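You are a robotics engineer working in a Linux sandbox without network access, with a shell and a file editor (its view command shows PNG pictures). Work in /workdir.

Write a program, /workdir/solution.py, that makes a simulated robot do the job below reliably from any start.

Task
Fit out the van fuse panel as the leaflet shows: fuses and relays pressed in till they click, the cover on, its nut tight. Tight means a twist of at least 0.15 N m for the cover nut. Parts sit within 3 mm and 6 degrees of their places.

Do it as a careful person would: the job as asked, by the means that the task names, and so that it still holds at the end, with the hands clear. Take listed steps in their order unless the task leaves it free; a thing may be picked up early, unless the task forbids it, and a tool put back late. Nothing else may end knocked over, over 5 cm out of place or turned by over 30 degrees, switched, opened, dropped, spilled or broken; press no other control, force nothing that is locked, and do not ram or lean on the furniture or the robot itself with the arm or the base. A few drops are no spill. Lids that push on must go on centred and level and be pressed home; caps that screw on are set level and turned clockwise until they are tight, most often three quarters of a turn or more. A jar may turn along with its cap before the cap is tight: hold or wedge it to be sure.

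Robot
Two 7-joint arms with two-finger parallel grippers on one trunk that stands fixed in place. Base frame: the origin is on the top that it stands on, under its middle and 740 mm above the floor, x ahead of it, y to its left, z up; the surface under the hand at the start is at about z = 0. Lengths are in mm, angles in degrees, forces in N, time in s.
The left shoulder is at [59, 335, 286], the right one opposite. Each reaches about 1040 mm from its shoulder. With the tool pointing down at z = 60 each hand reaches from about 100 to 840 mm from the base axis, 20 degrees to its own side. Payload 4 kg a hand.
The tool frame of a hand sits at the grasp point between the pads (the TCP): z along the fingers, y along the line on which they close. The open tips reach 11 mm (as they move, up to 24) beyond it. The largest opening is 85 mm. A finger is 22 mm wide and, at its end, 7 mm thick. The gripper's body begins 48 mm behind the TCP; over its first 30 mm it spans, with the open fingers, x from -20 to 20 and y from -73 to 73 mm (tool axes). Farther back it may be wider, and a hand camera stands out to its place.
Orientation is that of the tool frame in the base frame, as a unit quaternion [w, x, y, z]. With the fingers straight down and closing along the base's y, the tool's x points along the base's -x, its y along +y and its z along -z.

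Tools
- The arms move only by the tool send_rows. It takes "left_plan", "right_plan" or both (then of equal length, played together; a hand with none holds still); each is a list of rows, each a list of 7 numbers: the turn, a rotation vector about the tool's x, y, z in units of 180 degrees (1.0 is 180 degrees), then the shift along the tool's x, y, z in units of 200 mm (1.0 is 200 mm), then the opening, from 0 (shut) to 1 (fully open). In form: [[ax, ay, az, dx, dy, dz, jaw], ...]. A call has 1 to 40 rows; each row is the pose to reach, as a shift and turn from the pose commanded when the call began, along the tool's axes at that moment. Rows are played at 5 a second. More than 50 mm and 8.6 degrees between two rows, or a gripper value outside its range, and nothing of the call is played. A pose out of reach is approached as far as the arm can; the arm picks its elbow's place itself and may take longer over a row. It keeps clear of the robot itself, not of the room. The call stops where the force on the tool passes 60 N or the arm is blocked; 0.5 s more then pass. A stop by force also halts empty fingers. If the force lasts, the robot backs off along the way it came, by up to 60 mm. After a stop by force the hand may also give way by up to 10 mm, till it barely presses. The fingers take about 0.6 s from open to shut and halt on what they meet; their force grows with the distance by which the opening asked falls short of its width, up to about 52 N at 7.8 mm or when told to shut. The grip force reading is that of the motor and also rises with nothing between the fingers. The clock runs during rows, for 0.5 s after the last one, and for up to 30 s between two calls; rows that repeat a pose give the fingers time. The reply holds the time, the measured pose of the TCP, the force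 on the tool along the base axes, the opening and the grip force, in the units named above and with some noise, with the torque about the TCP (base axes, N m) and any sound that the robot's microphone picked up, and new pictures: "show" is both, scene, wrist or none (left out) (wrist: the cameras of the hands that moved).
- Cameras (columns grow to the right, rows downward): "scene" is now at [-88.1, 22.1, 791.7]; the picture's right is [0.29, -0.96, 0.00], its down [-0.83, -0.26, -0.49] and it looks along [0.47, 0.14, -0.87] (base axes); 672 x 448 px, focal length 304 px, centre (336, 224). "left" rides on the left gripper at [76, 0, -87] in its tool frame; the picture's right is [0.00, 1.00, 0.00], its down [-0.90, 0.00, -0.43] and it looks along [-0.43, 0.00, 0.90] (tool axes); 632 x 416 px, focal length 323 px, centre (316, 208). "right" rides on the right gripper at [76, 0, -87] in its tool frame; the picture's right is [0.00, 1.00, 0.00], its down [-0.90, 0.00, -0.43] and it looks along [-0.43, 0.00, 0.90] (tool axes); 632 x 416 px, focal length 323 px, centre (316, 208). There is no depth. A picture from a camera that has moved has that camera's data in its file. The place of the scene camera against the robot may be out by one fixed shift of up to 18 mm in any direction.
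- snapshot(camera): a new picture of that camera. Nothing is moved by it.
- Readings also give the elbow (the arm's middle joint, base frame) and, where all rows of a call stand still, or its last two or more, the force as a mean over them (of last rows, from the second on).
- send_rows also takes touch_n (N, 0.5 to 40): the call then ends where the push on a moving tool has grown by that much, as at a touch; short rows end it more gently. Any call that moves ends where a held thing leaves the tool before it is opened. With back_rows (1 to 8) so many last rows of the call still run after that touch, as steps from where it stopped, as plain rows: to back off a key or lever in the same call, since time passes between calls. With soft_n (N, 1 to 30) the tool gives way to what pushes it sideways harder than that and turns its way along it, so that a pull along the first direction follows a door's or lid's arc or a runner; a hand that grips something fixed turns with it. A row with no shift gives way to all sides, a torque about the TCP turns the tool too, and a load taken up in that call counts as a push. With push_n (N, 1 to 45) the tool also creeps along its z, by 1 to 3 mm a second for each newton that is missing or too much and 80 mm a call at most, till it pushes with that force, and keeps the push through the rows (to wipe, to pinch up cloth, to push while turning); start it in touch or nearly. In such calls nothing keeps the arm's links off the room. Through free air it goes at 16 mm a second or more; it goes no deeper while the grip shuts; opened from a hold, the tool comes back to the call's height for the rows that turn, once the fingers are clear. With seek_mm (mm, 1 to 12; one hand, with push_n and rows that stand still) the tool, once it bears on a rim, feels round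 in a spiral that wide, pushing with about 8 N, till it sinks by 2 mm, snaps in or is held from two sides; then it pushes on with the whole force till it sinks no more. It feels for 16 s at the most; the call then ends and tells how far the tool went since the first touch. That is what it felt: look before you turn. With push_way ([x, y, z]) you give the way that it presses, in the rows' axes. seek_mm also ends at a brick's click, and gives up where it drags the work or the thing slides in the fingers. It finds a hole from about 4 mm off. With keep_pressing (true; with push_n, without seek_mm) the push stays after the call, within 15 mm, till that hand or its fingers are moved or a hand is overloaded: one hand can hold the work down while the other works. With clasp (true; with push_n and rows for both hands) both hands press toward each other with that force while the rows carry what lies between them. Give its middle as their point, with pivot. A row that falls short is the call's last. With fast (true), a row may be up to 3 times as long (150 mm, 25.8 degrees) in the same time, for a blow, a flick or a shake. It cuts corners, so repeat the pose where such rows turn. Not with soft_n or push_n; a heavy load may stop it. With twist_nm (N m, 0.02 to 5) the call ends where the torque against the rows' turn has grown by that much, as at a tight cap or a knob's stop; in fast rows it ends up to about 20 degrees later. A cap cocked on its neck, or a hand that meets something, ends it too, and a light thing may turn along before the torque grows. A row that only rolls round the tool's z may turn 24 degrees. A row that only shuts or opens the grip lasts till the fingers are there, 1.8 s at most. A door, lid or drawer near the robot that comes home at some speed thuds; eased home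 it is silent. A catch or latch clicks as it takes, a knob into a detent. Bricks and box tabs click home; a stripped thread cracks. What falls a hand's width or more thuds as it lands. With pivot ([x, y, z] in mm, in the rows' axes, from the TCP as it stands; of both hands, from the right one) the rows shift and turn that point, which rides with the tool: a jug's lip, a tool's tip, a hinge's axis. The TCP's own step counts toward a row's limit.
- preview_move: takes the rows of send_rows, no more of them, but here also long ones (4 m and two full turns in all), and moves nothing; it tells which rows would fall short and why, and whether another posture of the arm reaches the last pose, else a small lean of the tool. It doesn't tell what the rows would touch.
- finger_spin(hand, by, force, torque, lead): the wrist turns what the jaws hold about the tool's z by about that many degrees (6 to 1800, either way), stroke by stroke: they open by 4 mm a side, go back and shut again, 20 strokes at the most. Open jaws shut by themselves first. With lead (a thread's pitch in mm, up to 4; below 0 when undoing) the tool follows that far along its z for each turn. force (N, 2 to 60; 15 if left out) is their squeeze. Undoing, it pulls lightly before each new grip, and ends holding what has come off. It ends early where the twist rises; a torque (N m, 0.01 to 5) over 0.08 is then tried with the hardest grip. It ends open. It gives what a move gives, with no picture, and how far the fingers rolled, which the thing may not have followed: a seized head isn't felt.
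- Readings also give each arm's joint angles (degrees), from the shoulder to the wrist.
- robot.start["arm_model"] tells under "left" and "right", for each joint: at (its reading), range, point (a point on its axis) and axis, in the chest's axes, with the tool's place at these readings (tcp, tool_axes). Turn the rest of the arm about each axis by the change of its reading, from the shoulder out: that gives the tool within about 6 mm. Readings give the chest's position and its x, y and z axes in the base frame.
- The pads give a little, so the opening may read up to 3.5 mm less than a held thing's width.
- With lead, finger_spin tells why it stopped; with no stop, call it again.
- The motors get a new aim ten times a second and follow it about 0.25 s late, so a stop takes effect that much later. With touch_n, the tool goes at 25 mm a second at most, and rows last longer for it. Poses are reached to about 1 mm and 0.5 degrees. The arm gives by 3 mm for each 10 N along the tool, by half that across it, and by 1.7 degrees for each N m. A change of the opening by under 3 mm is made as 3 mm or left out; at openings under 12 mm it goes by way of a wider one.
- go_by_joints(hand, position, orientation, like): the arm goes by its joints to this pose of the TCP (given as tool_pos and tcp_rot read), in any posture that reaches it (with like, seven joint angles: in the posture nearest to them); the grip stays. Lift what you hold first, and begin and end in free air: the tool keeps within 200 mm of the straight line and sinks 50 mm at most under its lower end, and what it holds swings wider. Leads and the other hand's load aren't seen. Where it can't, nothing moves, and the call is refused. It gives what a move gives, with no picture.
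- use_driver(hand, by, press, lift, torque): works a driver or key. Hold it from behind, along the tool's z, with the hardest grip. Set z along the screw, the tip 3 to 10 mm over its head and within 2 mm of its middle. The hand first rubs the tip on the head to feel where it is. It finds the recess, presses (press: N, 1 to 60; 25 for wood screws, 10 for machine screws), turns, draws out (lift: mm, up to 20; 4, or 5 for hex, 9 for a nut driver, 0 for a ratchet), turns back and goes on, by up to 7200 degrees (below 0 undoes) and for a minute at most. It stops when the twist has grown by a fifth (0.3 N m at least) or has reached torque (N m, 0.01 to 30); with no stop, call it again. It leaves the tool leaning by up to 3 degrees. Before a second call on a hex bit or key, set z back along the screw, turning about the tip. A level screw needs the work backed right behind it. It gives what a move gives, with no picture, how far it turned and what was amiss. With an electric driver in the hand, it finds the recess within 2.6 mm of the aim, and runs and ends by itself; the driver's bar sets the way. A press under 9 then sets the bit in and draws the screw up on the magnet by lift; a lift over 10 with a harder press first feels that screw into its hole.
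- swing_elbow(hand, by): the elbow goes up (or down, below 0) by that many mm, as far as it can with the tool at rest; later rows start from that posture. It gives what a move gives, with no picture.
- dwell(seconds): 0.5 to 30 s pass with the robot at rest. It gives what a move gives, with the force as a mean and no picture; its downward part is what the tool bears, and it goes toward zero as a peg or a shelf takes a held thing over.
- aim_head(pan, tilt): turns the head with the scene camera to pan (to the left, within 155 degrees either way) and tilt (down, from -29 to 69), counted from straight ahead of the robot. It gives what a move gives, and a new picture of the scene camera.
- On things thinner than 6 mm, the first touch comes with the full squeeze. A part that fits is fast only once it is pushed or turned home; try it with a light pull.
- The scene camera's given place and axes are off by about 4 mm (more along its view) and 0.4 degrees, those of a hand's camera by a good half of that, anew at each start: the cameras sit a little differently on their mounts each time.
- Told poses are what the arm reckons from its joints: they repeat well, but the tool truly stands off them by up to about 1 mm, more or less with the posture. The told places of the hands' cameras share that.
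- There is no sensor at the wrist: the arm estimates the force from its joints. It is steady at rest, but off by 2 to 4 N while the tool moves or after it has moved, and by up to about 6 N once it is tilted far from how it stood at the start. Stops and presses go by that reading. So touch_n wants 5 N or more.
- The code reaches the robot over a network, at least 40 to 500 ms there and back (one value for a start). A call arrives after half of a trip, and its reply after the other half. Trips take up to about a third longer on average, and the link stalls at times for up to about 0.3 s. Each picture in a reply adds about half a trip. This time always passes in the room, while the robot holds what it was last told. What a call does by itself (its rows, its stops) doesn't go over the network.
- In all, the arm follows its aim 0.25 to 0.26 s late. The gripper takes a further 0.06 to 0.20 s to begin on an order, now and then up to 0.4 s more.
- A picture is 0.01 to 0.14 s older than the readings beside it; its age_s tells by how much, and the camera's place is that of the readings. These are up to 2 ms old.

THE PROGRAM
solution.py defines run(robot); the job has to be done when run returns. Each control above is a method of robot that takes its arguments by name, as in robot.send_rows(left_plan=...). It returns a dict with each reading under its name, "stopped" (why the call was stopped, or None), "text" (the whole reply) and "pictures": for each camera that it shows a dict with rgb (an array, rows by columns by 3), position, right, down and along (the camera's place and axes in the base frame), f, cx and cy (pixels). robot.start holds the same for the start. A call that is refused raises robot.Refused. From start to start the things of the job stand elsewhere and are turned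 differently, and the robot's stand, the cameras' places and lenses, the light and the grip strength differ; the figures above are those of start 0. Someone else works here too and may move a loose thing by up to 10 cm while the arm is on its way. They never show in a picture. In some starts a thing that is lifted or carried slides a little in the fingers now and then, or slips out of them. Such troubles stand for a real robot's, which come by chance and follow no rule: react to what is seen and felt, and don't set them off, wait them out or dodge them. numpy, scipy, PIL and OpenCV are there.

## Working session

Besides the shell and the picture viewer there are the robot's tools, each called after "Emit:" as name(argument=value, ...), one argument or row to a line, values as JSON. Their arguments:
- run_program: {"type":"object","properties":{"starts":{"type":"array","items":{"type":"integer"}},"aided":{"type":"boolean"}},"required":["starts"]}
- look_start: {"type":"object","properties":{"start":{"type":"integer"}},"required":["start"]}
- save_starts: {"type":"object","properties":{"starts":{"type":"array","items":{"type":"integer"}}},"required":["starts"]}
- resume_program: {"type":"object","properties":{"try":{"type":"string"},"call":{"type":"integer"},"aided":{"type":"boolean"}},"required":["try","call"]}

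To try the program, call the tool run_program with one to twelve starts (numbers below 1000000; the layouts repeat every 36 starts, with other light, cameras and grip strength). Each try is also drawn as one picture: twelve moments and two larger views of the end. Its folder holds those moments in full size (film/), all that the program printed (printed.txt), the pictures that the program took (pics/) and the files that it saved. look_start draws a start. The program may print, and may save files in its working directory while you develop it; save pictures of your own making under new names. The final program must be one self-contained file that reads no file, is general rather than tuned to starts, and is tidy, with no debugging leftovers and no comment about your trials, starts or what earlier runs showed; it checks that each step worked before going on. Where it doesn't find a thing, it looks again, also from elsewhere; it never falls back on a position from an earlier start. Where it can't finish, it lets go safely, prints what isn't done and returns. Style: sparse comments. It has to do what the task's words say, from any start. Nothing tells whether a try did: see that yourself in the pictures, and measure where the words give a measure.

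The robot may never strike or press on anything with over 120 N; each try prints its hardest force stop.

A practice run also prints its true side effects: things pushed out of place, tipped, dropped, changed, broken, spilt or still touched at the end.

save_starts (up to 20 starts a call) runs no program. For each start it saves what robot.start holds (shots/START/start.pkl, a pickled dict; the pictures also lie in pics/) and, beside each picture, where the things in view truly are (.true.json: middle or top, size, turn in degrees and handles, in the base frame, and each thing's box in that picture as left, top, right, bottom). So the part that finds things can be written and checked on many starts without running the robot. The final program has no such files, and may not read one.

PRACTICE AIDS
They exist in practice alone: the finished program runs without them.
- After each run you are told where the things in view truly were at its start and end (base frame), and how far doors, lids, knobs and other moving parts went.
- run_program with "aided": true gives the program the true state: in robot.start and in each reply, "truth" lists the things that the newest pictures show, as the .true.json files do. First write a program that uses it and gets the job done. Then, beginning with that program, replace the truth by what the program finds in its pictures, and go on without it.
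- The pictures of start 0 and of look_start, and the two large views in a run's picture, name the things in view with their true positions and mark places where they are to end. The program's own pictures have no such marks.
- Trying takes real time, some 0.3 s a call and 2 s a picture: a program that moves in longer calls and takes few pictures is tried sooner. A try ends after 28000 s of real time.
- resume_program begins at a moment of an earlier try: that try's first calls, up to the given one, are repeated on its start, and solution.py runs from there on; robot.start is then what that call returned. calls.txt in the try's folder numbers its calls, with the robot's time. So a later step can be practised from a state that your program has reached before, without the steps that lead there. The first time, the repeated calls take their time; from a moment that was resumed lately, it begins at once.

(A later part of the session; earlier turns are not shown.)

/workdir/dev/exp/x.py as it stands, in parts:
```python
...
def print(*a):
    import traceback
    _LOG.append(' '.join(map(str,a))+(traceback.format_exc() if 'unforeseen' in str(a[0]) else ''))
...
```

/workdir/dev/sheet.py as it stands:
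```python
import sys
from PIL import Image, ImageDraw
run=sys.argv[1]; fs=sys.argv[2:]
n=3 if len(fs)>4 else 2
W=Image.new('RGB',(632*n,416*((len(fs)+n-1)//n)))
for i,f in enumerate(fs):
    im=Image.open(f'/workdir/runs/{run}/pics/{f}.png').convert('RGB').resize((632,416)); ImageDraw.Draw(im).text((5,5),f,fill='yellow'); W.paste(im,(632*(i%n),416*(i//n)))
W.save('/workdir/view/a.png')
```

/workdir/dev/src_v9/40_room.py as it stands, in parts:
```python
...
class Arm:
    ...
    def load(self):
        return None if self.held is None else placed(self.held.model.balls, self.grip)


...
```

Emit:
run_program(
  starts=[146,165,176,147,154,160],
  aided=false,
)

```text
start 146: the program ran to its end; ended at 1045 s after 367 calls; force stops 0; side effects: none; picture: runs/051_start146/film.png
truly, at the start (base frame, mm): fuse cover middle [201.0, -12.0, 18.0], turned -129.0 degrees; yellow fuse middle [721.0, 441.0, 5.0], turned -166.0 degrees; green fuse middle [653.0, 372.0, 5.0], turned 142.0 degrees; yellow fuse middle [515.0, 683.0, 5.0], turned 132.0 degrees; orange fuse middle [303.0, 409.0, 5.0], turned 174.0 degrees; red fuse middle [577.0, 358.0, 5.0], turned -2.0 degrees; blue fuse middle [652.0, 548.0, 5.0], turned -18.0 degrees; plug-in relay middle [65.0, 203.0, 14.0], turned 148.0 degrees; plug-in relay middle [159.0, 276.0, 14.0], turned -80.0 degrees; cover nut middle [477.0, 244.0, 7.0], turned -144.0 degrees; leaflet middle [679.0, 105.0, 133.0], turned -129.0 degrees; brown fuse middle [537.0, 523.0, 20.0], turned -135.0 degrees; fuse holder middle [537.0, 523.0, 8.0], turned -135.0 degrees; relay holder middle [106.0, 92.0, 8.0], turned -135.0 degrees
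truly, at the end (base frame, mm): fuse cover middle [315.0, 251.0, 44.0], turned -135.0 degrees; yellow fuse middle [365.0, 302.0, 34.0], turned 45.0 degrees; green fuse middle [348.0, 285.0, 34.0], turned 45.0 degrees; yellow fuse middle [331.0, 268.0, 34.0], turned 45.0 degrees; orange fuse middle [297.0, 234.0, 34.0], turned -135.0 degrees; red fuse middle [280.0, 217.0, 34.0], turned 45.0 degrees; blue fuse middle [263.0, 200.0, 34.0], turned -135.0 degrees; plug-in relay middle [395.0, 330.0, 37.0], turned -135.0 degrees; plug-in relay middle [236.0, 172.0, 37.0], turned 45.0 degrees; cover nut middle [315.0, 251.0, 69.0], turned -163.0 degrees; brown fuse middle [537.0, 523.0, 20.0], turned -135.0 degrees; fuse holder middle [537.0, 523.0, 8.0], turned -135.0 degrees
The panel is fitted out.

start 165: the program ran to its end; ended at 1045 s after 371 calls; force stops 0; side effects: none; picture: runs/051_start165/film.png
truly, at the start (base frame, mm): fuse cover middle [341.0, 101.0, 18.0], turned -158.0 degrees; yellow fuse middle [276.0, 405.0, 5.0], turned -113.0 degrees; green fuse middle [680.0, 531.0, 5.0], turned -164.0 degrees; yellow fuse middle [458.0, 263.0, 5.0], turned 180.0 degrees; orange fuse middle [617.0, 707.0, 5.0], turned 77.0 degrees; red fuse middle [426.0, 534.0, 5.0], turned 38.0 degrees; blue fuse middle [546.0, 307.0, 5.0], turned 131.0 degrees; plug-in relay middle [152.0, 310.0, 14.0], turned 105.0 degrees; plug-in relay middle [2.0, 119.0, 14.0], turned -54.0 degrees; cover nut middle [517.0, 366.0, 7.0], turned 159.0 degrees; leaflet middle [626.0, 18.0, 133.0], turned -134.0 degrees; brown fuse middle [537.0, 523.0, 20.0], turned -135.0 degrees; fuse holder middle [537.0, 523.0, 8.0], turned -135.0 degrees; relay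 holder middle [106.0, 92.0, 8.0], turned -135.0 degrees
truly, at the end (base frame, mm): fuse cover middle [314.0, 251.0, 44.0], turned -135.0 degrees; yellow fuse middle [332.0, 268.0, 34.0], turned -135.0 degrees; green fuse middle [348.0, 285.0, 34.0], turned 45.0 degrees; yellow fuse middle [365.0, 302.0, 34.0], turned 45.0 degrees; orange fuse middle [297.0, 234.0, 34.0], turned 45.0 degrees; red fuse middle [280.0, 217.0, 34.0], turned 45.0 degrees; blue fuse middle [263.0, 200.0, 34.0], turned 45.0 degrees; plug-in relay middle [235.0, 173.0, 37.0], turned -135.0 degrees; plug-in relay middle [395.0, 330.0, 37.0], turned -135.0 degrees; cover nut middle [315.0, 251.0, 69.0], turned 116.0 degrees; brown fuse middle [537.0, 523.0, 20.0], turned -135.0 degrees; fuse holder middle [537.0, 523.0, 8.0], turned -135.0 degrees
The panel is fitted out.

start 176: the program ran to its end; ended at 1311 s after 583 calls; force stops 0; side effects: none; picture: runs/051_start176/film.png
truly, at the start (base frame, mm): fuse cover middle [493.0, -84.0, 18.0], turned 7.0 degrees; yellow fuse middle [848.0, -4.0, 5.0], turned 152.0 degrees; green fuse middle [499.0, 222.0, 5.0], turned -135.0 degrees; yellow fuse middle [552.0, 25.0, 5.0], turned 122.0 degrees; orange fuse middle [756.0, 166.0, 5.0], turned -21.0 degrees; red fuse middle [715.0, -38.0, 5.0], turned 110.0 degrees; blue fuse middle [832.0, 62.0, 5.0], turned 143.0 degrees; plug-in relay middle [249.0, -144.0, 14.0], turned -150.0 degrees; plug-in relay middle [179.0, 254.0, 14.0], turned -30.0 degrees; cover nut middle [413.0, 187.0, 7.0], turned -80.0 degrees; leaflet middle [421.0, -308.0, 133.0], turned -171.0 degrees; brown fuse middle [650.0, 90.0, 20.0], turned -180.0 degrees; fuse holder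 middle [650.0, 90.0, 8.0], turned -180.0 degrees
truly, at the end (base frame, mm): fuse cover middle [301.0, 55.0, 44.0], turned 0.0 degrees; yellow fuse middle [324.0, 56.0, 34.0], turned -180.0 degrees; green fuse middle [348.0, 55.0, 34.0], turned 0.0 degrees; yellow fuse middle [372.0, 56.0, 34.0], turned 0.0 degrees; orange fuse middle [276.0, 56.0, 35.0], turned 0.0 degrees; red fuse middle [252.0, 56.0, 34.0], turned -180.0 degrees; blue fuse middle [228.0, 56.0, 34.0], turned 0.0 degrees; plug-in relay middle [412.0, 56.0, 37.0], turned 0.0 degrees; plug-in relay middle [188.0, 54.0, 38.0], turned -180.0 degrees; cover nut middle [300.0, 55.0, 69.0], turned -99.0 degrees; brown fuse middle [650.0, 90.0, 20.0], turned -180.0 degrees; fuse holder middle [650.0, 90.0, 8.0], turned -180.0 degrees; relay holder middle [40.0, 90.0, 8.0], turned -180.0 degrees
the blue fuse wasn't where the fingers went; trying again
the blue fuse wasn't where the fingers went; trying again
the blue fuse wasn't where the fingers went; trying again
The panel is fitted out.

start 147: the program ran to its end; ended at 1610 s after 589 calls; force stops 0; side effects: none; picture: runs/051_start147/film.png
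truly, at the start (base frame, mm): fuse cover middle [336.0, -214.0, 18.0], turned 110.0 degrees; green fuse middle [293.0, 184.0, 5.0], turned -173.0 degrees; yellow fuse middle [69.0, -61.0, 5.0], turned 3.0 degrees; orange fuse middle [407.0, 178.0, 5.0], turned 135.0 degrees; red fuse middle [326.0, 27.0, 5.0], turned 119.0 degrees; blue fuse middle [392.0, 24.0, 5.0], turned -134.0 degrees; plug-in relay middle [221.0, -321.0, 14.0], turned -167.0 degrees; cover nut middle [227.0, 182.0, 7.0], turned -46.0 degrees; leaflet middle [581.0, -92.0, 133.0], turned -97.0 degrees; relay holder middle [160.0, -310.0, 8.0], turned -90.0 degrees
truly, at the end (base frame, mm): fuse cover middle [195.0, -50.0, 44.0], turned 90.0 degrees; yellow fuse middle [195.0, -26.0, 34.0], turned -90.0 degrees; green fuse middle [195.0, -2.0, 34.0], turned -90.0 degrees; yellow fuse middle [195.0, 22.0, 34.0], turned -90.0 degrees; orange fuse middle [195.0, -74.0, 34.0], turned 90.0 degrees; red fuse middle [195.0, -98.0, 34.0], turned 90.0 degrees; blue fuse middle [195.0, -122.0, 34.0], turned 90.0 degrees; plug-in relay middle [195.0, -162.0, 37.0], turned -90.0 degrees; plug-in relay middle [195.0, 62.0, 37.0], turned -90.0 degrees; cover nut middle [195.0, -50.0, 69.0], turned 9.0 degrees; relay holder middle [160.0, -310.0, 8.0], turned -90.0 degrees
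something fell from the right hand; trying again
something fell from the left hand; trying again
something fell from the right hand; trying again
there is no way to take the relay; trying again
there is no way to take the relay; trying again
there is no way to take the relay; trying again
there is no way to take the relay; trying again
The panel is fitted out.

start 154: the program ran to its end; ended at 1032 s after 349 calls; force stops 0; side effects: none; picture: runs/051_start154/film.png
truly, at the start (base frame, mm): fuse cover middle [399.0, -328.0, 18.0], turned -78.0 degrees; yellow fuse middle [354.0, 12.0, 5.0], turned 41.0 degrees; green fuse middle [280.0, 92.0, 5.0], turned 54.0 degrees; yellow fuse middle [374.0, -148.0, 5.0], turned -97.0 degrees; orange fuse middle [297.0, 265.0, 5.0], turned -4.0 degrees; red fuse middle [109.0, 8.0, 5.0], turned -11.0 degrees; blue fuse middle [87.0, 118.0, 5.0], turned -79.0 degrees; plug-in relay middle [254.0, -364.0, 14.0], turned 15.0 degrees; plug-in relay middle [148.0, -131.0, 14.0], turned 159.0 degrees; cover nut middle [365.0, 72.0, 7.0], turned 112.0 degrees; leaflet middle [617.0, -146.0, 133.0], turned -86.0 degrees; brown fuse middle [210.0, 200.0, 20.0], turned -90.0 degrees; relay holder middle [210.0, -410.0, 8.0], turned -90.0 degrees; fuse holder middle [210.0, 200.0, 8.0], turned -90.0 degrees
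truly, at the end (base frame, mm): fuse cover middle [245.0, -150.0, 44.0], turned -90.0 degrees; yellow fuse middle [245.0, -78.0, 34.0], turned -90.0 degrees; green fuse middle [245.0, -102.0, 34.0], turned -90.0 degrees; yellow fuse middle [245.0, -126.0, 34.0], turned 90.0 degrees; orange fuse middle [245.0, -174.0, 34.0], turned 90.0 degrees; red fuse middle [245.0, -198.0, 35.0], turned 90.0 degrees; blue fuse middle [245.0, -222.0, 34.0], turned 90.0 degrees; plug-in relay middle [246.0, -262.0, 37.0], turned -90.0 degrees; plug-in relay middle [245.0, -38.0, 37.0], turned -90.0 degrees; cover nut middle [245.0, -150.0, 69.0], turned 105.0 degrees; leaflet middle [617.0, -146.0, 133.0], turned -86.0 degrees; brown fuse middle [210.0, 200.0, 20.0], turned -90.0 degrees; fuse holder middle [210.0, 200.0, 8.0], turned -90.0 degrees; relay holder middle [210.0, -410.0, 8.0], turned -90.0 degrees
The panel is fitted out.

start 160: the program ran to its end; ended at 1028 s after 373 calls; force stops 0; side effects: none; picture: runs/051_start160/film.png
truly, at the start (base frame, mm): fuse cover middle [347.0, -285.0, 18.0], turned -88.0 degrees; yellow fuse middle [282.0, -8.0, 5.0], turned -105.0 degrees; green fuse middle [269.0, 203.0, 5.0], turned -135.0 degrees; yellow fuse middle [337.0, -1.0, 5.0], turned 21.0 degrees; orange fuse middle [315.0, 111.0, 5.0], turned 28.0 degrees; red fuse middle [372.0, 151.0, 5.0], turned 91.0 degrees; blue fuse middle [273.0, -132.0, 5.0], turned -1.0 degrees; plug-in relay middle [243.0, -494.0, 14.0], turned 43.0 degrees; plug-in relay middle [250.0, -357.0, 14.0], turned -158.0 degrees; cover nut middle [-11.0, -83.0, 7.0], turned 49.0 degrees; leaflet middle [581.0, -101.0, 133.0], turned -95.0 degrees
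truly, at the end (base frame, mm): fuse cover middle [195.0, -151.0, 44.0], turned -90.0 degrees; yellow fuse middle [195.0, -78.0, 34.0], turned 90.0 degrees; green fuse middle [195.0, -102.0, 34.0], turned 90.0 degrees; yellow fuse middle [195.0, -126.0, 34.0], turned -90.0 degrees; orange fuse middle [195.0, -174.0, 34.0], turned -90.0 degrees; red fuse middle [195.0, -198.0, 34.0], turned -90.0 degrees; blue fuse middle [195.0, -222.0, 34.0], turned -90.0 degrees; plug-in relay middle [196.0, -262.0, 37.0], turned -90.0 degrees; plug-in relay middle [196.0, -38.0, 38.0], turned -90.0 degrees; cover nut middle [195.0, -150.0, 69.0], turned 78.0 degrees; relay holder middle [160.0, -410.0, 8.0], turned -90.0 degrees; brown fuse middle [160.0, 200.0, 20.0], turned -90.0 degrees; fuse holder middle [160.0, 200.0, 8.0], turned -90.0 degrees
the nut wasn't where the fingers went; trying again
The panel is fitted out.
```

View /workdir/runs/051_start147/film.png

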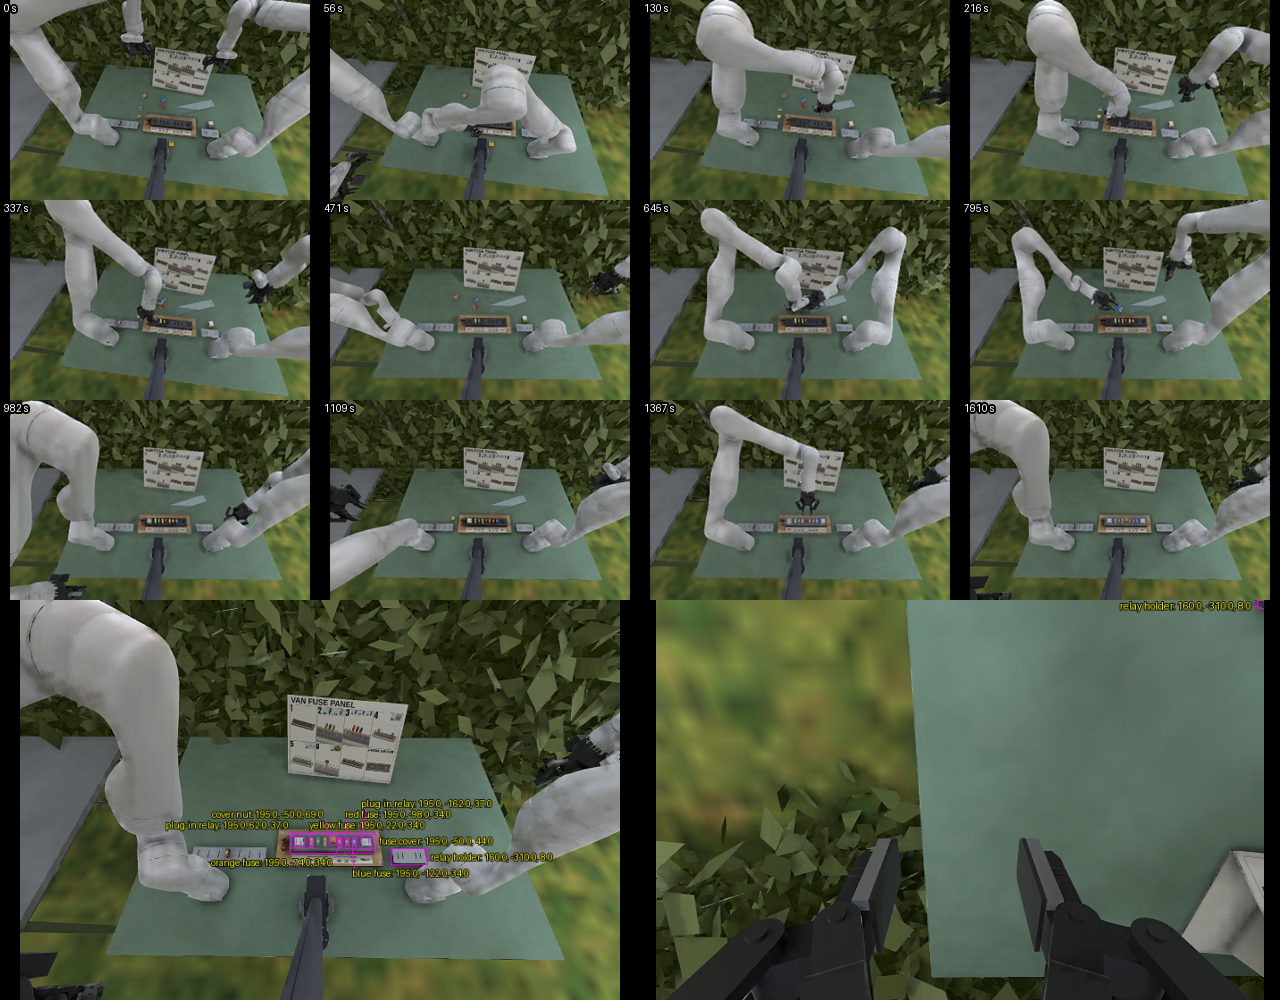

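```bash
cd /workdir/runs; cat 051_start147/printed.txt | head -30; ls 051_start147/pics | tr '\n' ' '; echo; ls 051_start176/pics | tr '\n' ' '
```

```text
something fell from the right hand; trying again
something fell from the left hand; trying again
something fell from the right hand; trying again
there is no way to take the relay; trying again
there is no way to take the relay; trying again
there is no way to take the relay; trying again
there is no way to take the relay; trying again
The panel is fitted out.
000_left.json 000_left.png 000_right.json 000_right.png 000_scene.json 000_scene.png 002_left.json 002_left.png 005_left.json 005_left.png 008_left.json 008_left.png 022_right.json 022_right.png 025_right.json 025_right.png 031_right.json 031_right.png 032_scene.json 032_scene.png 035_right.json 035_right.png 050_left.json 050_left.png 058_left.json 058_left.png 075_right.json 075_right.png 076_scene.json 076_scene.png 078_right.json 078_right.png 085_right.json 085_right.png 099_left.json 099_left.png 110_left.json 110_left.png 117_left.json 117_left.png 133_right.json 133_right.png 145_right.json 145_right.png 147_right.json 147_right.png 153_left.json 153_left.png 155_left.json 155_left.png 157_left.json 157_left.png 160_left.json 160_left.png 164_left.json 164_left.png 166_left.json 166_left.png 169_left.json 169_left.png 174_scene.json 174_scene.png 175_scene.json 175_scene.png 176_scene.json 176_scene.png 179_left.json 179_left.png 181_left.json 181_left.png 183_left.json 183_left.png 190_left.json 190_left.png 192_right.json 192_right.png 197_left.json 197_left.png 202_left.json 202_left.png 207_left.json 207_left.png 210_left.json 210_left.png 213_right.json 213_right.png 215_right.json 215_right.png 217_right.json 217_right.png 219_right.json 219_right.png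 228_left.json 228_left.png 238_left.json 238_left.png 239_scene.json 239_scene.png 241_left.json 241_left.png 247_left.json 247_left.png 261_right.json 261_right.png 271_right.json 271_right.png 280_right.json 280_right.png 281_scene.json 281_scene.png 283_right.json 283_right.png 285_right.json 285_right.png 293_left.json 293_left.png 295_left.json 295_left.png 301_left.json 301_left.png 316_right.json 316_right.png 326_right.json 326_right.png 333_right.json 333_right.png 347_left.json 347_left.png 358_right.json 358_right.png 368_right.json 368_right.png 385_left.json 385_left.png 396_left.json 396_left.png 403_left.json 403_left.png 416_right.json 416_right.png 429_right.json 429_right.png 431_right.json 431_right.png 433_right.json 433_right.png 435_right.json 435_right.png 437_right.json 437_right.png 440_right.json 440_right.png 442_right.json 442_right.png 444_right.json 444_right.png 446_right.json 446_right.png 448_right.json 448_right.png 450_right.json 450_right.png 452_right.json 452_right.png 454_right.json 454_right.png 456_right.json 456_right.png 459_right.json 459_right.png 461_right.json 461_right.png 463_right.json 463_right.png 465_right.json 465_right.png 467_right.json 467_right.png 469_right.json 469_right.png 471_right.json 471_right.png 473_right.json 473_right.png 476_right.json 476_right.png 478_right.json 478_right.png 480_right.json 480_right.png 482_right.json 482_right.png 484_right.json 484_right.png 486_right.json 486_right.png 488_right.json 488_right.png 491_right.json 491_right.png 495_scene.json 495_scene.png 496_scene.json 496_scene.png 497_scene.json 497_scene.png 499_right.json 499_right.png 501_right.json 501_right.png 503_right.json 503_right.png 505_right.json 505_right.png 507_right.json 507_right.png 509_right.json 509_right.png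 511_right.json 511_right.png 513_right.json 513_right.png 516_right.json 516_right.png 518_right.json 518_right.png 520_right.json 520_right.png 522_right.json 522_right.png 524_right.json 524_right.png 526_right.json 526_right.png 528_right.json 528_right.png 535_right.json 535_right.png 546_left.json 546_left.png 562_left.json 562_left.png 564_left.json 564_left.png 570_left.json 570_left.png 572_left.json 572_left.png 578_left.json 578_left.png 586_left.json 586_left.png 594_left.json 594_left.png 604_left.json 604_left.png 
000_left.json 000_left.png 000_right.json 000_right.png 000_scene.json 000_scene.png 056_left.json 056_left.png 059_left.json 059_left.png 063_left.json 063_left.png 064_scene.json 064_scene.png 067_left.json 067_left.png 069_left.json 069_left.png 078_left.json 078_left.png 103_right.json 103_right.png 115_left.json 115_left.png 124_left.json 124_left.png 135_right.json 135_right.png 147_left.json 147_left.png 157_left.json 157_left.png 168_right.json 168_right.png 179_left.json 179_left.png 187_left.json 187_left.png 197_right.json 197_right.png 208_left.json 208_left.png 217_left.json 217_left.png 232_right.json 232_right.png 264_right.json 264_right.png 305_right.json 305_right.png 313_right.json 313_right.png 398_scene.json 398_scene.png 399_scene.json 399_scene.png 400_scene.json 400_scene.png 402_left.json 402_left.png 411_left.json 411_left.png 437_right.json 437_right.png 448_left.json 448_left.png 479_left.json 479_left.png 486_left.json 486_left.png 504_right.json 504_right.png 518_right.json 518_right.png 526_right.json 526_right.png 536_left.json 536_left.png 566_left.json 566_left.png 572_left.json 572_left.png 582_left.json 582_left.png 588_left.json 588_left.png 597_left.json 597_left.png 
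```

```bash
cd /workdir; python3 dev/sheet.py 051_start147 429_right 431_right 433_right 435_right 437_right 440_right 442_right 526_right 528_right; sed -n '425,445p;520,535p' runs/051_start147/calls.txt | tr '\n' ';'; python3 - <<'E'
import json,glob,numpy as np
np.set_printoptions(precision=2,suppress=True)
for f in sorted(glob.glob('/workdir/runs/051_start147/pics/*right.json')):
    n=int(f.split('/')[-1][:3])
    if 425<n<536:
        j=json.load(open(f)); print(n,np.array(j['position']),np.array(j['along']),np.array(j['right']))
E
```

```text
425 1033.8 s snapshot;426 1039.8 s go_by_joints;427 1039.8 s snapshot;428 1046.3 s go_by_joints;429 1046.4 s snapshot;430 1055.5 s go_by_joints;431 1055.6 s snapshot;432 1063.7 s go_by_joints;433 1063.8 s snapshot;434 1073.2 s go_by_joints;435 1073.2 s snapshot;436 1081.4 s go_by_joints;437 1081.5 s snapshot;438 1091.3 s go_by_joints;439 1091.4 s snapshot;440 1096.3 s go_by_joints;441 1099.5 s go_by_joints;442 1102.5 s go_by_joints;443 1104.2 s aim_head;444 1106.8 s aim_head;445 1108.6 s aim_head;520 1318.3 s send_rows;521 1320.7 s send_rows;522 1323.3 s go_by_joints;523 1323.4 s snapshot;524 1324.2 s send_rows;525 1328.0 s send_rows;526 1331.5 s send_rows;527 1333.0 s send_rows;528 1334.4 s send_rows;529 1336.6 s send_rows;530 1339.2 s go_by_joints;531 1339.2 s snapshot;532 1341.8 s send_rows;533 1344.6 s send_rows;534 1346.3 s send_rows;535 1348.9 s send_rows;429 [ 237.2 -523.7  143.6] [-0.49  0.66 -0.57] [-0.81 -0.59 -0.  ]
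431 [354.8 -28.2 200.5] [-0.4  -0.17 -0.9 ] [ 0.4  -0.92  0.  ]
433 [ 236.4 -524.2  142.9] [-0.48  0.66 -0.57] [-0.81 -0.59  0.  ]
435 [243.4   0.  200.9] [ 0.25 -0.35 -0.9 ] [0.82 0.57 0.  ]
437 [ 237.9 -524.   142.4] [-0.49  0.66 -0.56] [-0.81 -0.59 -0.  ]
440 [243.8   1.7 201.6] [ 0.24 -0.35 -0.9 ] [ 0.82  0.57 -0.01]
442 [ 236.4 -524.9  142. ] [-0.48  0.67 -0.56] [-0.81 -0.58  0.  ]
444 [236.9  -1.9 200.3] [ 0.29 -0.32 -0.9 ] [ 0.73  0.68 -0.  ]
446 [ 237.1 -523.1  143.1] [-0.49  0.66 -0.57] [-0.8 -0.6 -0. ]
448 [353.5 -26.8 200.9] [-0.39 -0.18 -0.9 ] [ 0.41 -0.91 -0.  ]
450 [ 238.1 -523.7  142.3] [-0.49  0.66 -0.57] [-0.8 -0.6  0. ]
452 [241.6   5.1 201.5] [ 0.25 -0.35 -0.9 ] [ 0.81  0.59 -0.  ]
454 [ 236.6 -523.9  143.1] [-0.49  0.67 -0.57] [-0.81 -0.59  0.  ]
456 [238.4  -6.9 200.6] [ 0.29 -0.31 -0.9 ] [ 0.73  0.69 -0.  ]
459 [ 237.  -523.7  142.7] [-0.49  0.66 -0.56] [-0.8  -0.59 -0.  ]
461 [272.  -43.2 217.2] [ 0.1  -0.15 -0.98] [ 0.84  0.54 -0.  ]
463 [ 236.8 -524.3  142.3] [-0.49  0.67 -0.57] [-0.81 -0.59 -0.  ]
465 [271.9 -40.7 217.1] [ 0.1  -0.15 -0.98] [ 0.81  0.58 -0.01]
467 [ 236.3 -523.4  143.3] [-0.49  0.67 -0.57] [-0.81 -0.59 -0.  ]
469 [239.7  -3.7 200.5] [ 0.28 -0.33 -0.9 ] [ 0.76  0.65 -0.  ]
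471 [ 237.  -524.   142.5] [-0.49  0.66 -0.56] [-0.81 -0.59  0.  ]
473 [272.6 -41.9 217.2] [ 0.1  -0.15 -0.98] [ 0.83  0.56 -0.  ]
476 [ 238.4 -523.3  142.7] [-0.49  0.66 -0.56] [-0.8 -0.6 -0. ]
478 [351.3 -24.  200.8] [-0.38 -0.2  -0.9 ] [ 0.46 -0.89  0.  ]
480 [ 237.5 -522.8  142.8] [-0.49  0.66 -0.56] [-0.8  -0.59 -0.  ]
482 [215.4 -85.1 200.5] [ 0.39  0.17 -0.9 ] [-0.39  0.92 -0.  ]
484 [ 237.3 -523.6  142.9] [-0.49  0.66 -0.57] [-0.8  -0.59  0.  ]
486 [ 339.8 -117.6  200.7] [-0.29  0.32 -0.9 ] [-0.75 -0.66  0.  ]
488 [ 225.1 -530.4  142.5] [-0.43  0.71 -0.57] [-0.86 -0.52  0.  ]
491 [206.4 -87.6 200.3] [ 0.42  0.1  -0.9 ] [-0.23  0.97 -0.  ]
499 [ 237.4 -523.5  142.2] [-0.49  0.66 -0.56] [-0.8  -0.59 -0.  ]
501 [385.2   6.6 177.5] [-0.55 -0.35 -0.76] [ 0.54 -0.84  0.  ]
503 [ 237.  -523.1  143. ] [-0.49  0.66 -0.57] [-0.8  -0.59 -0.  ]
505 [341.9 -15.5 201.9] [-0.32 -0.28 -0.9 ] [ 0.66 -0.75 -0.  ]
507 [ 237.1 -523.   142.6] [-0.49  0.66 -0.57] [-0.8  -0.59  0.  ]
509 [353.1 -27.5 200.6] [-0.4  -0.17 -0.9 ] [ 0.4  -0.92 -0.  ]
511 [ 237.  -523.3  143.6] [-0.49  0.66 -0.57] [-0.8  -0.59 -0.  ]
513 [342.8 -14.8 201.4] [-0.32 -0.29 -0.9 ] [ 0.66 -0.75  0.  ]
516 [ 236.6 -524.2  142.7] [-0.48  0.67 -0.57] [-0.81 -0.59 -0.  ]
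518 [ 341.6 -116.5  200.5] [-0.31  0.31 -0.9 ] [-0.71 -0.71  0.  ]
520 [ 237.1 -523.2  142.4] [-0.49  0.67 -0.56] [-0.8  -0.59 -0.  ]
522 [ 358.2 -158.4  178.2] [-0.39  0.52 -0.76] [-0.8 -0.6  0. ]
524 [ 237.6 -523.8  142.4] [-0.49  0.66 -0.56] [-0.81 -0.59  0.  ]
526 [ 354.3 -162.4  178.4] [-0.37  0.53 -0.76] [-0.82 -0.57  0.  ]
528 [ 238.6 -523.2  142.9] [-0.5   0.66 -0.57] [-0.8 -0.6  0. ]
535 [ 228.6 -230.9  200.6] [-0.02  0.89 -0.45] [-0.26  0.43  0.86]
```

View /workdir/view/a.png

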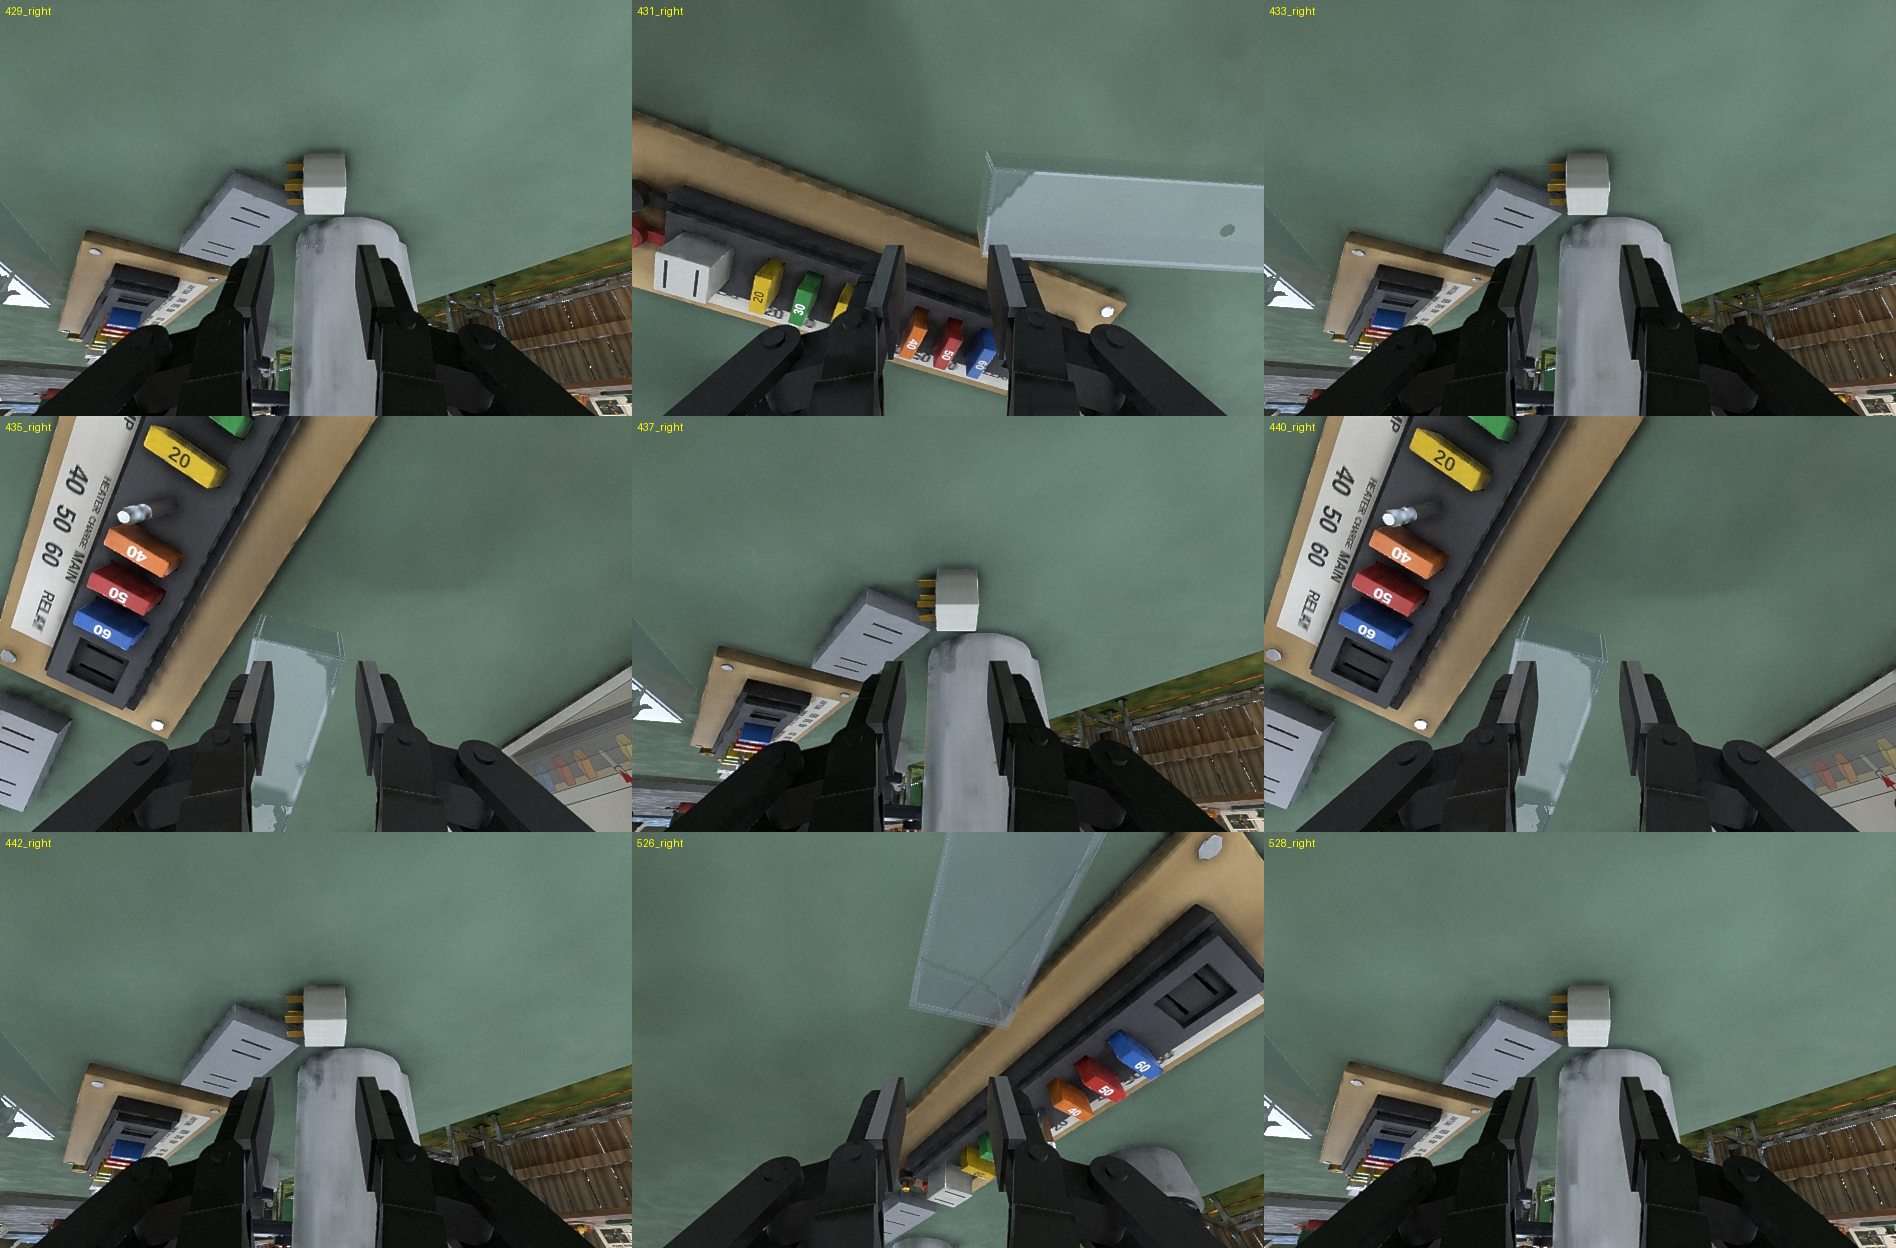

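```bash
cd /workdir; python3 dev/sheet.py 051_start176 232_right 264_right 305_right 313_right 400_scene 402_left; awk '$1>=215 && $1<=415' runs/051_start176/calls.txt | awk '{printf "%s:%s:%s ", $1,$2,substr($4,1,4)}'; python3 - <<'E'
import json,glob,numpy as np
np.set_printoptions(precision=2,suppress=True)
print()
for f in sorted(glob.glob('/workdir/runs/051_start176/pics/*t.json')):
    n=int(f.split('/')[-1][:3])
    if n<436:
        j=json.load(open(f)); print(f[-14:],np.array(j['position']),np.array(j['along']),np.array(j['right']))
E
```

```text
215:487.7:go_b 216:488.8:go_b 217:490.0:go_b 218:491.1:go_b 219:492.4:go_b 220:493.5:go_b 221:494.6:go_b 222:496.5:go_b 223:498.1:go_b 224:498.4:snap 225:500.5:send 226:503.3:send 227:505.1:send 228:507.0:send 229:509.2:send 230:512.1:go_b 231:517.5:go_b 232:520.7:go_b 233:521.8:go_b 234:522.8:go_b 235:524.2:go_b 236:525.7:go_b 237:527.3:go_b 238:528.2:go_b 239:529.2:go_b 240:530.2:go_b 241:531.1:go_b 242:532.1:go_b 243:533.0:go_b 244:534.0:go_b 245:534.9:go_b 246:535.8:go_b 247:536.7:go_b 248:537.8:go_b 249:538.7:go_b 250:539.6:go_b 251:540.5:go_b 252:541.7:go_b 253:542.7:go_b 254:543.6:go_b 255:544.8:go_b 256:545.7:go_b 257:546.8:go_b 258:547.8:go_b 259:548.7:go_b 260:549.7:go_b 261:552.6:go_b 262:553.7:go_b 263:553.9:snap 264:556.0:send 265:558.9:send 266:560.7:send 267:562.6:send 268:564.8:send 269:567.5:go_b 270:579.6:go_b 271:579.8:snap 272:582.1:send 273:584.9:send 274:586.7:send 275:588.4:send 276:590.6:send 277:592.6:go_b 278:601.3:go_b 279:602.4:go_b 280:603.5:go_b 281:604.4:go_b 282:605.4:go_b 283:606.5:go_b 284:607.5:go_b 285:608.5:go_b 286:609.6:go_b 287:610.6:go_b 288:611.6:go_b 289:612.6:go_b 290:614.0:go_b 291:615.6:go_b 292:616.7:go_b 293:617.7:go_b 294:618.9:go_b 295:619.8:go_b 296:620.7:go_b 297:621.6:go_b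 298:622.7:go_b 299:623.7:go_b 300:624.6:go_b 301:625.6:go_b 302:626.5:go_b 303:627.5:go_b 304:628.4:go_b 305:629.4:go_b 306:630.3:go_b 307:631.2:go_b 308:632.1:go_b 309:633.0:go_b 310:633.9:go_b 311:634.8:go_b 312:635.6:go_b 313:638.3:go_b 314:639.2:go_b 315:640.0:go_b 316:641.1:go_b 317:642.0:go_b 318:642.9:go_b 319:643.9:go_b 320:644.8:go_b 321:645.7:go_b 322:646.6:go_b 323:647.5:go_b 324:648.5:go_b 325:649.4:go_b 326:650.9:go_b 327:652.5:go_b 328:653.4:go_b 329:654.4:go_b 330:655.3:go_b 331:656.3:go_b 332:657.2:go_b 333:658.2:go_b 334:659.1:go_b 335:660.1:go_b 336:661.1:go_b 337:662.1:go_b 338:664.2:go_b 339:665.2:go_b 340:666.7:go_b 341:668.7:go_b 342:669.6:go_b 343:670.5:go_b 344:671.5:go_b 345:672.4:go_b 346:673.3:go_b 347:674.3:go_b 348:675.2:go_b 349:676.2:go_b 350:677.1:go_b 351:678.1:go_b 352:679.1:go_b 353:681.2:aim_ 354:683.8:aim_ 355:685.8:aim_ 356:696.4:go_b 357:696.6:snap 358:699.0:send 359:701.9:send 360:704.1:send 361:706.7:send 362:708.3:go_b 363:711.2:go_b 364:714.8:go_b 365:717.1:go_b 366:717.3:snap 367:721.2:go_b 368:722.3:go_b 369:723.4:go_b 370:724.5:go_b 371:725.4:go_b 372:726.5:go_b 373:727.6:go_b 374:728.7:go_b 375:729.9:go_b 376:731.0:go_b 377:731.9:go_b 378:732.9:go_b 379:733.9:go_b 380:734.9:go_b 381:736.0:go_b 382:737.0:go_b 383:739.5:go_b 384:741.6:send 385:743.6:send 386:745.5:send 387:747.1:send 388:749.0:send 389:753.6:go_b 390:759.3:go_b 391:759.4:snap 392:760.5:send 393:763.8:send 394:766.9:send 395:769.4:send 396:771.4:send 397:773.0:send 398:774.5:send 399:776.3:send 400:779.3:go_b 401:779.5:snap 402:788.3:go_b 403:789.3:go_b 404:791.8:go_b 405:792.6:go_b 406:793.8:go_b 407:794.8:go_b 408:795.7:go_b 409:796.6:go_b 410:797.5:go_b 411:798.6:go_b 412:799.5:go_b 413:800.4:go_b 414:801.3:go_b 415:802.4:go_b 
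/000_left.json [291.3 279.2 427.9] [ 0.43  0.   -0.9 ] [-0.01  1.    0.  ]
000_right.json [377.3 -81.5 434. ] [ 0.43  0.   -0.9 ] [-0.  1.  0.]
/056_left.json [298.3 -85.4 259.2] [ 0.    0.69 -0.72] [-1. -0. -0.]
/059_left.json [358.  167.6 217.7] [-0.34 -0.6  -0.73] [ 0.87 -0.5   0.  ]
/063_left.json [177.2  63.6 217.4] [ 0.69 -0.   -0.72] [ 0.  1. -0.]
/067_left.json [492.4 -70.7 305.8] [-0.07  0.11 -0.99] [-0.86 -0.5   0.  ]
/069_left.json [597.  -41.5 191.9] [-0.23  0.36 -0.9 ] [-0.84 -0.54 -0.  ]
/078_left.json [384.   77.4 263.7] [ 0.3   0.18 -0.94] [-0.5   0.87  0.  ]
103_right.json [373.4 -19.6 233.8] [-0.    0.43 -0.9 ] [-1. -0. -0.]
/115_left.json [552.3 169.7 190.5] [-0.3   0.31 -0.9 ] [-0.71 -0.7   0.  ]
/124_left.json [323.1 231.  198.4] [-0.02 -0.89 -0.46] [ 0.25  0.44 -0.86]
135_right.json [273.3  54.9 233.5] [ 0.43  0.01 -0.9 ] [-0.01  1.    0.01]
/147_left.json [833.3   9.7 209.1] [ 0.07 -0.04 -1.  ] [-0.49 -0.87 -0.  ]
/157_left.json [495.8  96.4 230.4] [-0.45 -0.78 -0.44] [-0.87  0.5   0.  ]
168_right.json [324.7 -19.9 233.6] [ 0.    0.43 -0.9 ] [-1. -0. -0.]
/179_left.json [639.3 219.4 168.4] [ 0.6  -0.25 -0.76] [0.39 0.92 0.  ]
/187_left.json [364.2 123.3 280. ] [-0.3  -0.17 -0.94] [-0.5   0.86  0.  ]
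197_right.json [276.5 131.1 233.8] [ 0.   -0.43 -0.9 ] [ 1.    0.01 -0.  ]
/208_left.json [602.  -77.1 167.6] [ 0.61  0.22 -0.76] [-0.34  0.94  0.  ]
/217_left.json [317.3 183.2 258.9] [ 0.15 -0.41 -0.9 ] [ 0.86  0.5  -0.09]
232_right.json [328.7  55.6 234.1] [-0.43  0.   -0.9 ] [ 0. -1. -0.]
264_right.json [791.8   4.7 196.9] [ 0.2   0.27 -0.94] [ 0.81 -0.58  0.  ]
305_right.json [788.8   3.3 197.6] [ 0.2   0.27 -0.94] [ 0.8  -0.61  0.  ]
313_right.json [718.5 -78.2  89.5] [ 0.58  0.75 -0.33] [-0.79  0.61 -0.  ]
/402_left.json [838.6  61.3 206.5] [-0.15  0.11 -0.98] [-0.6 -0.8 -0. ]
/411_left.json [321.3 157.6 240.6] [-0.65 -0.38 -0.65] [-0.5   0.86 -0.01]
```

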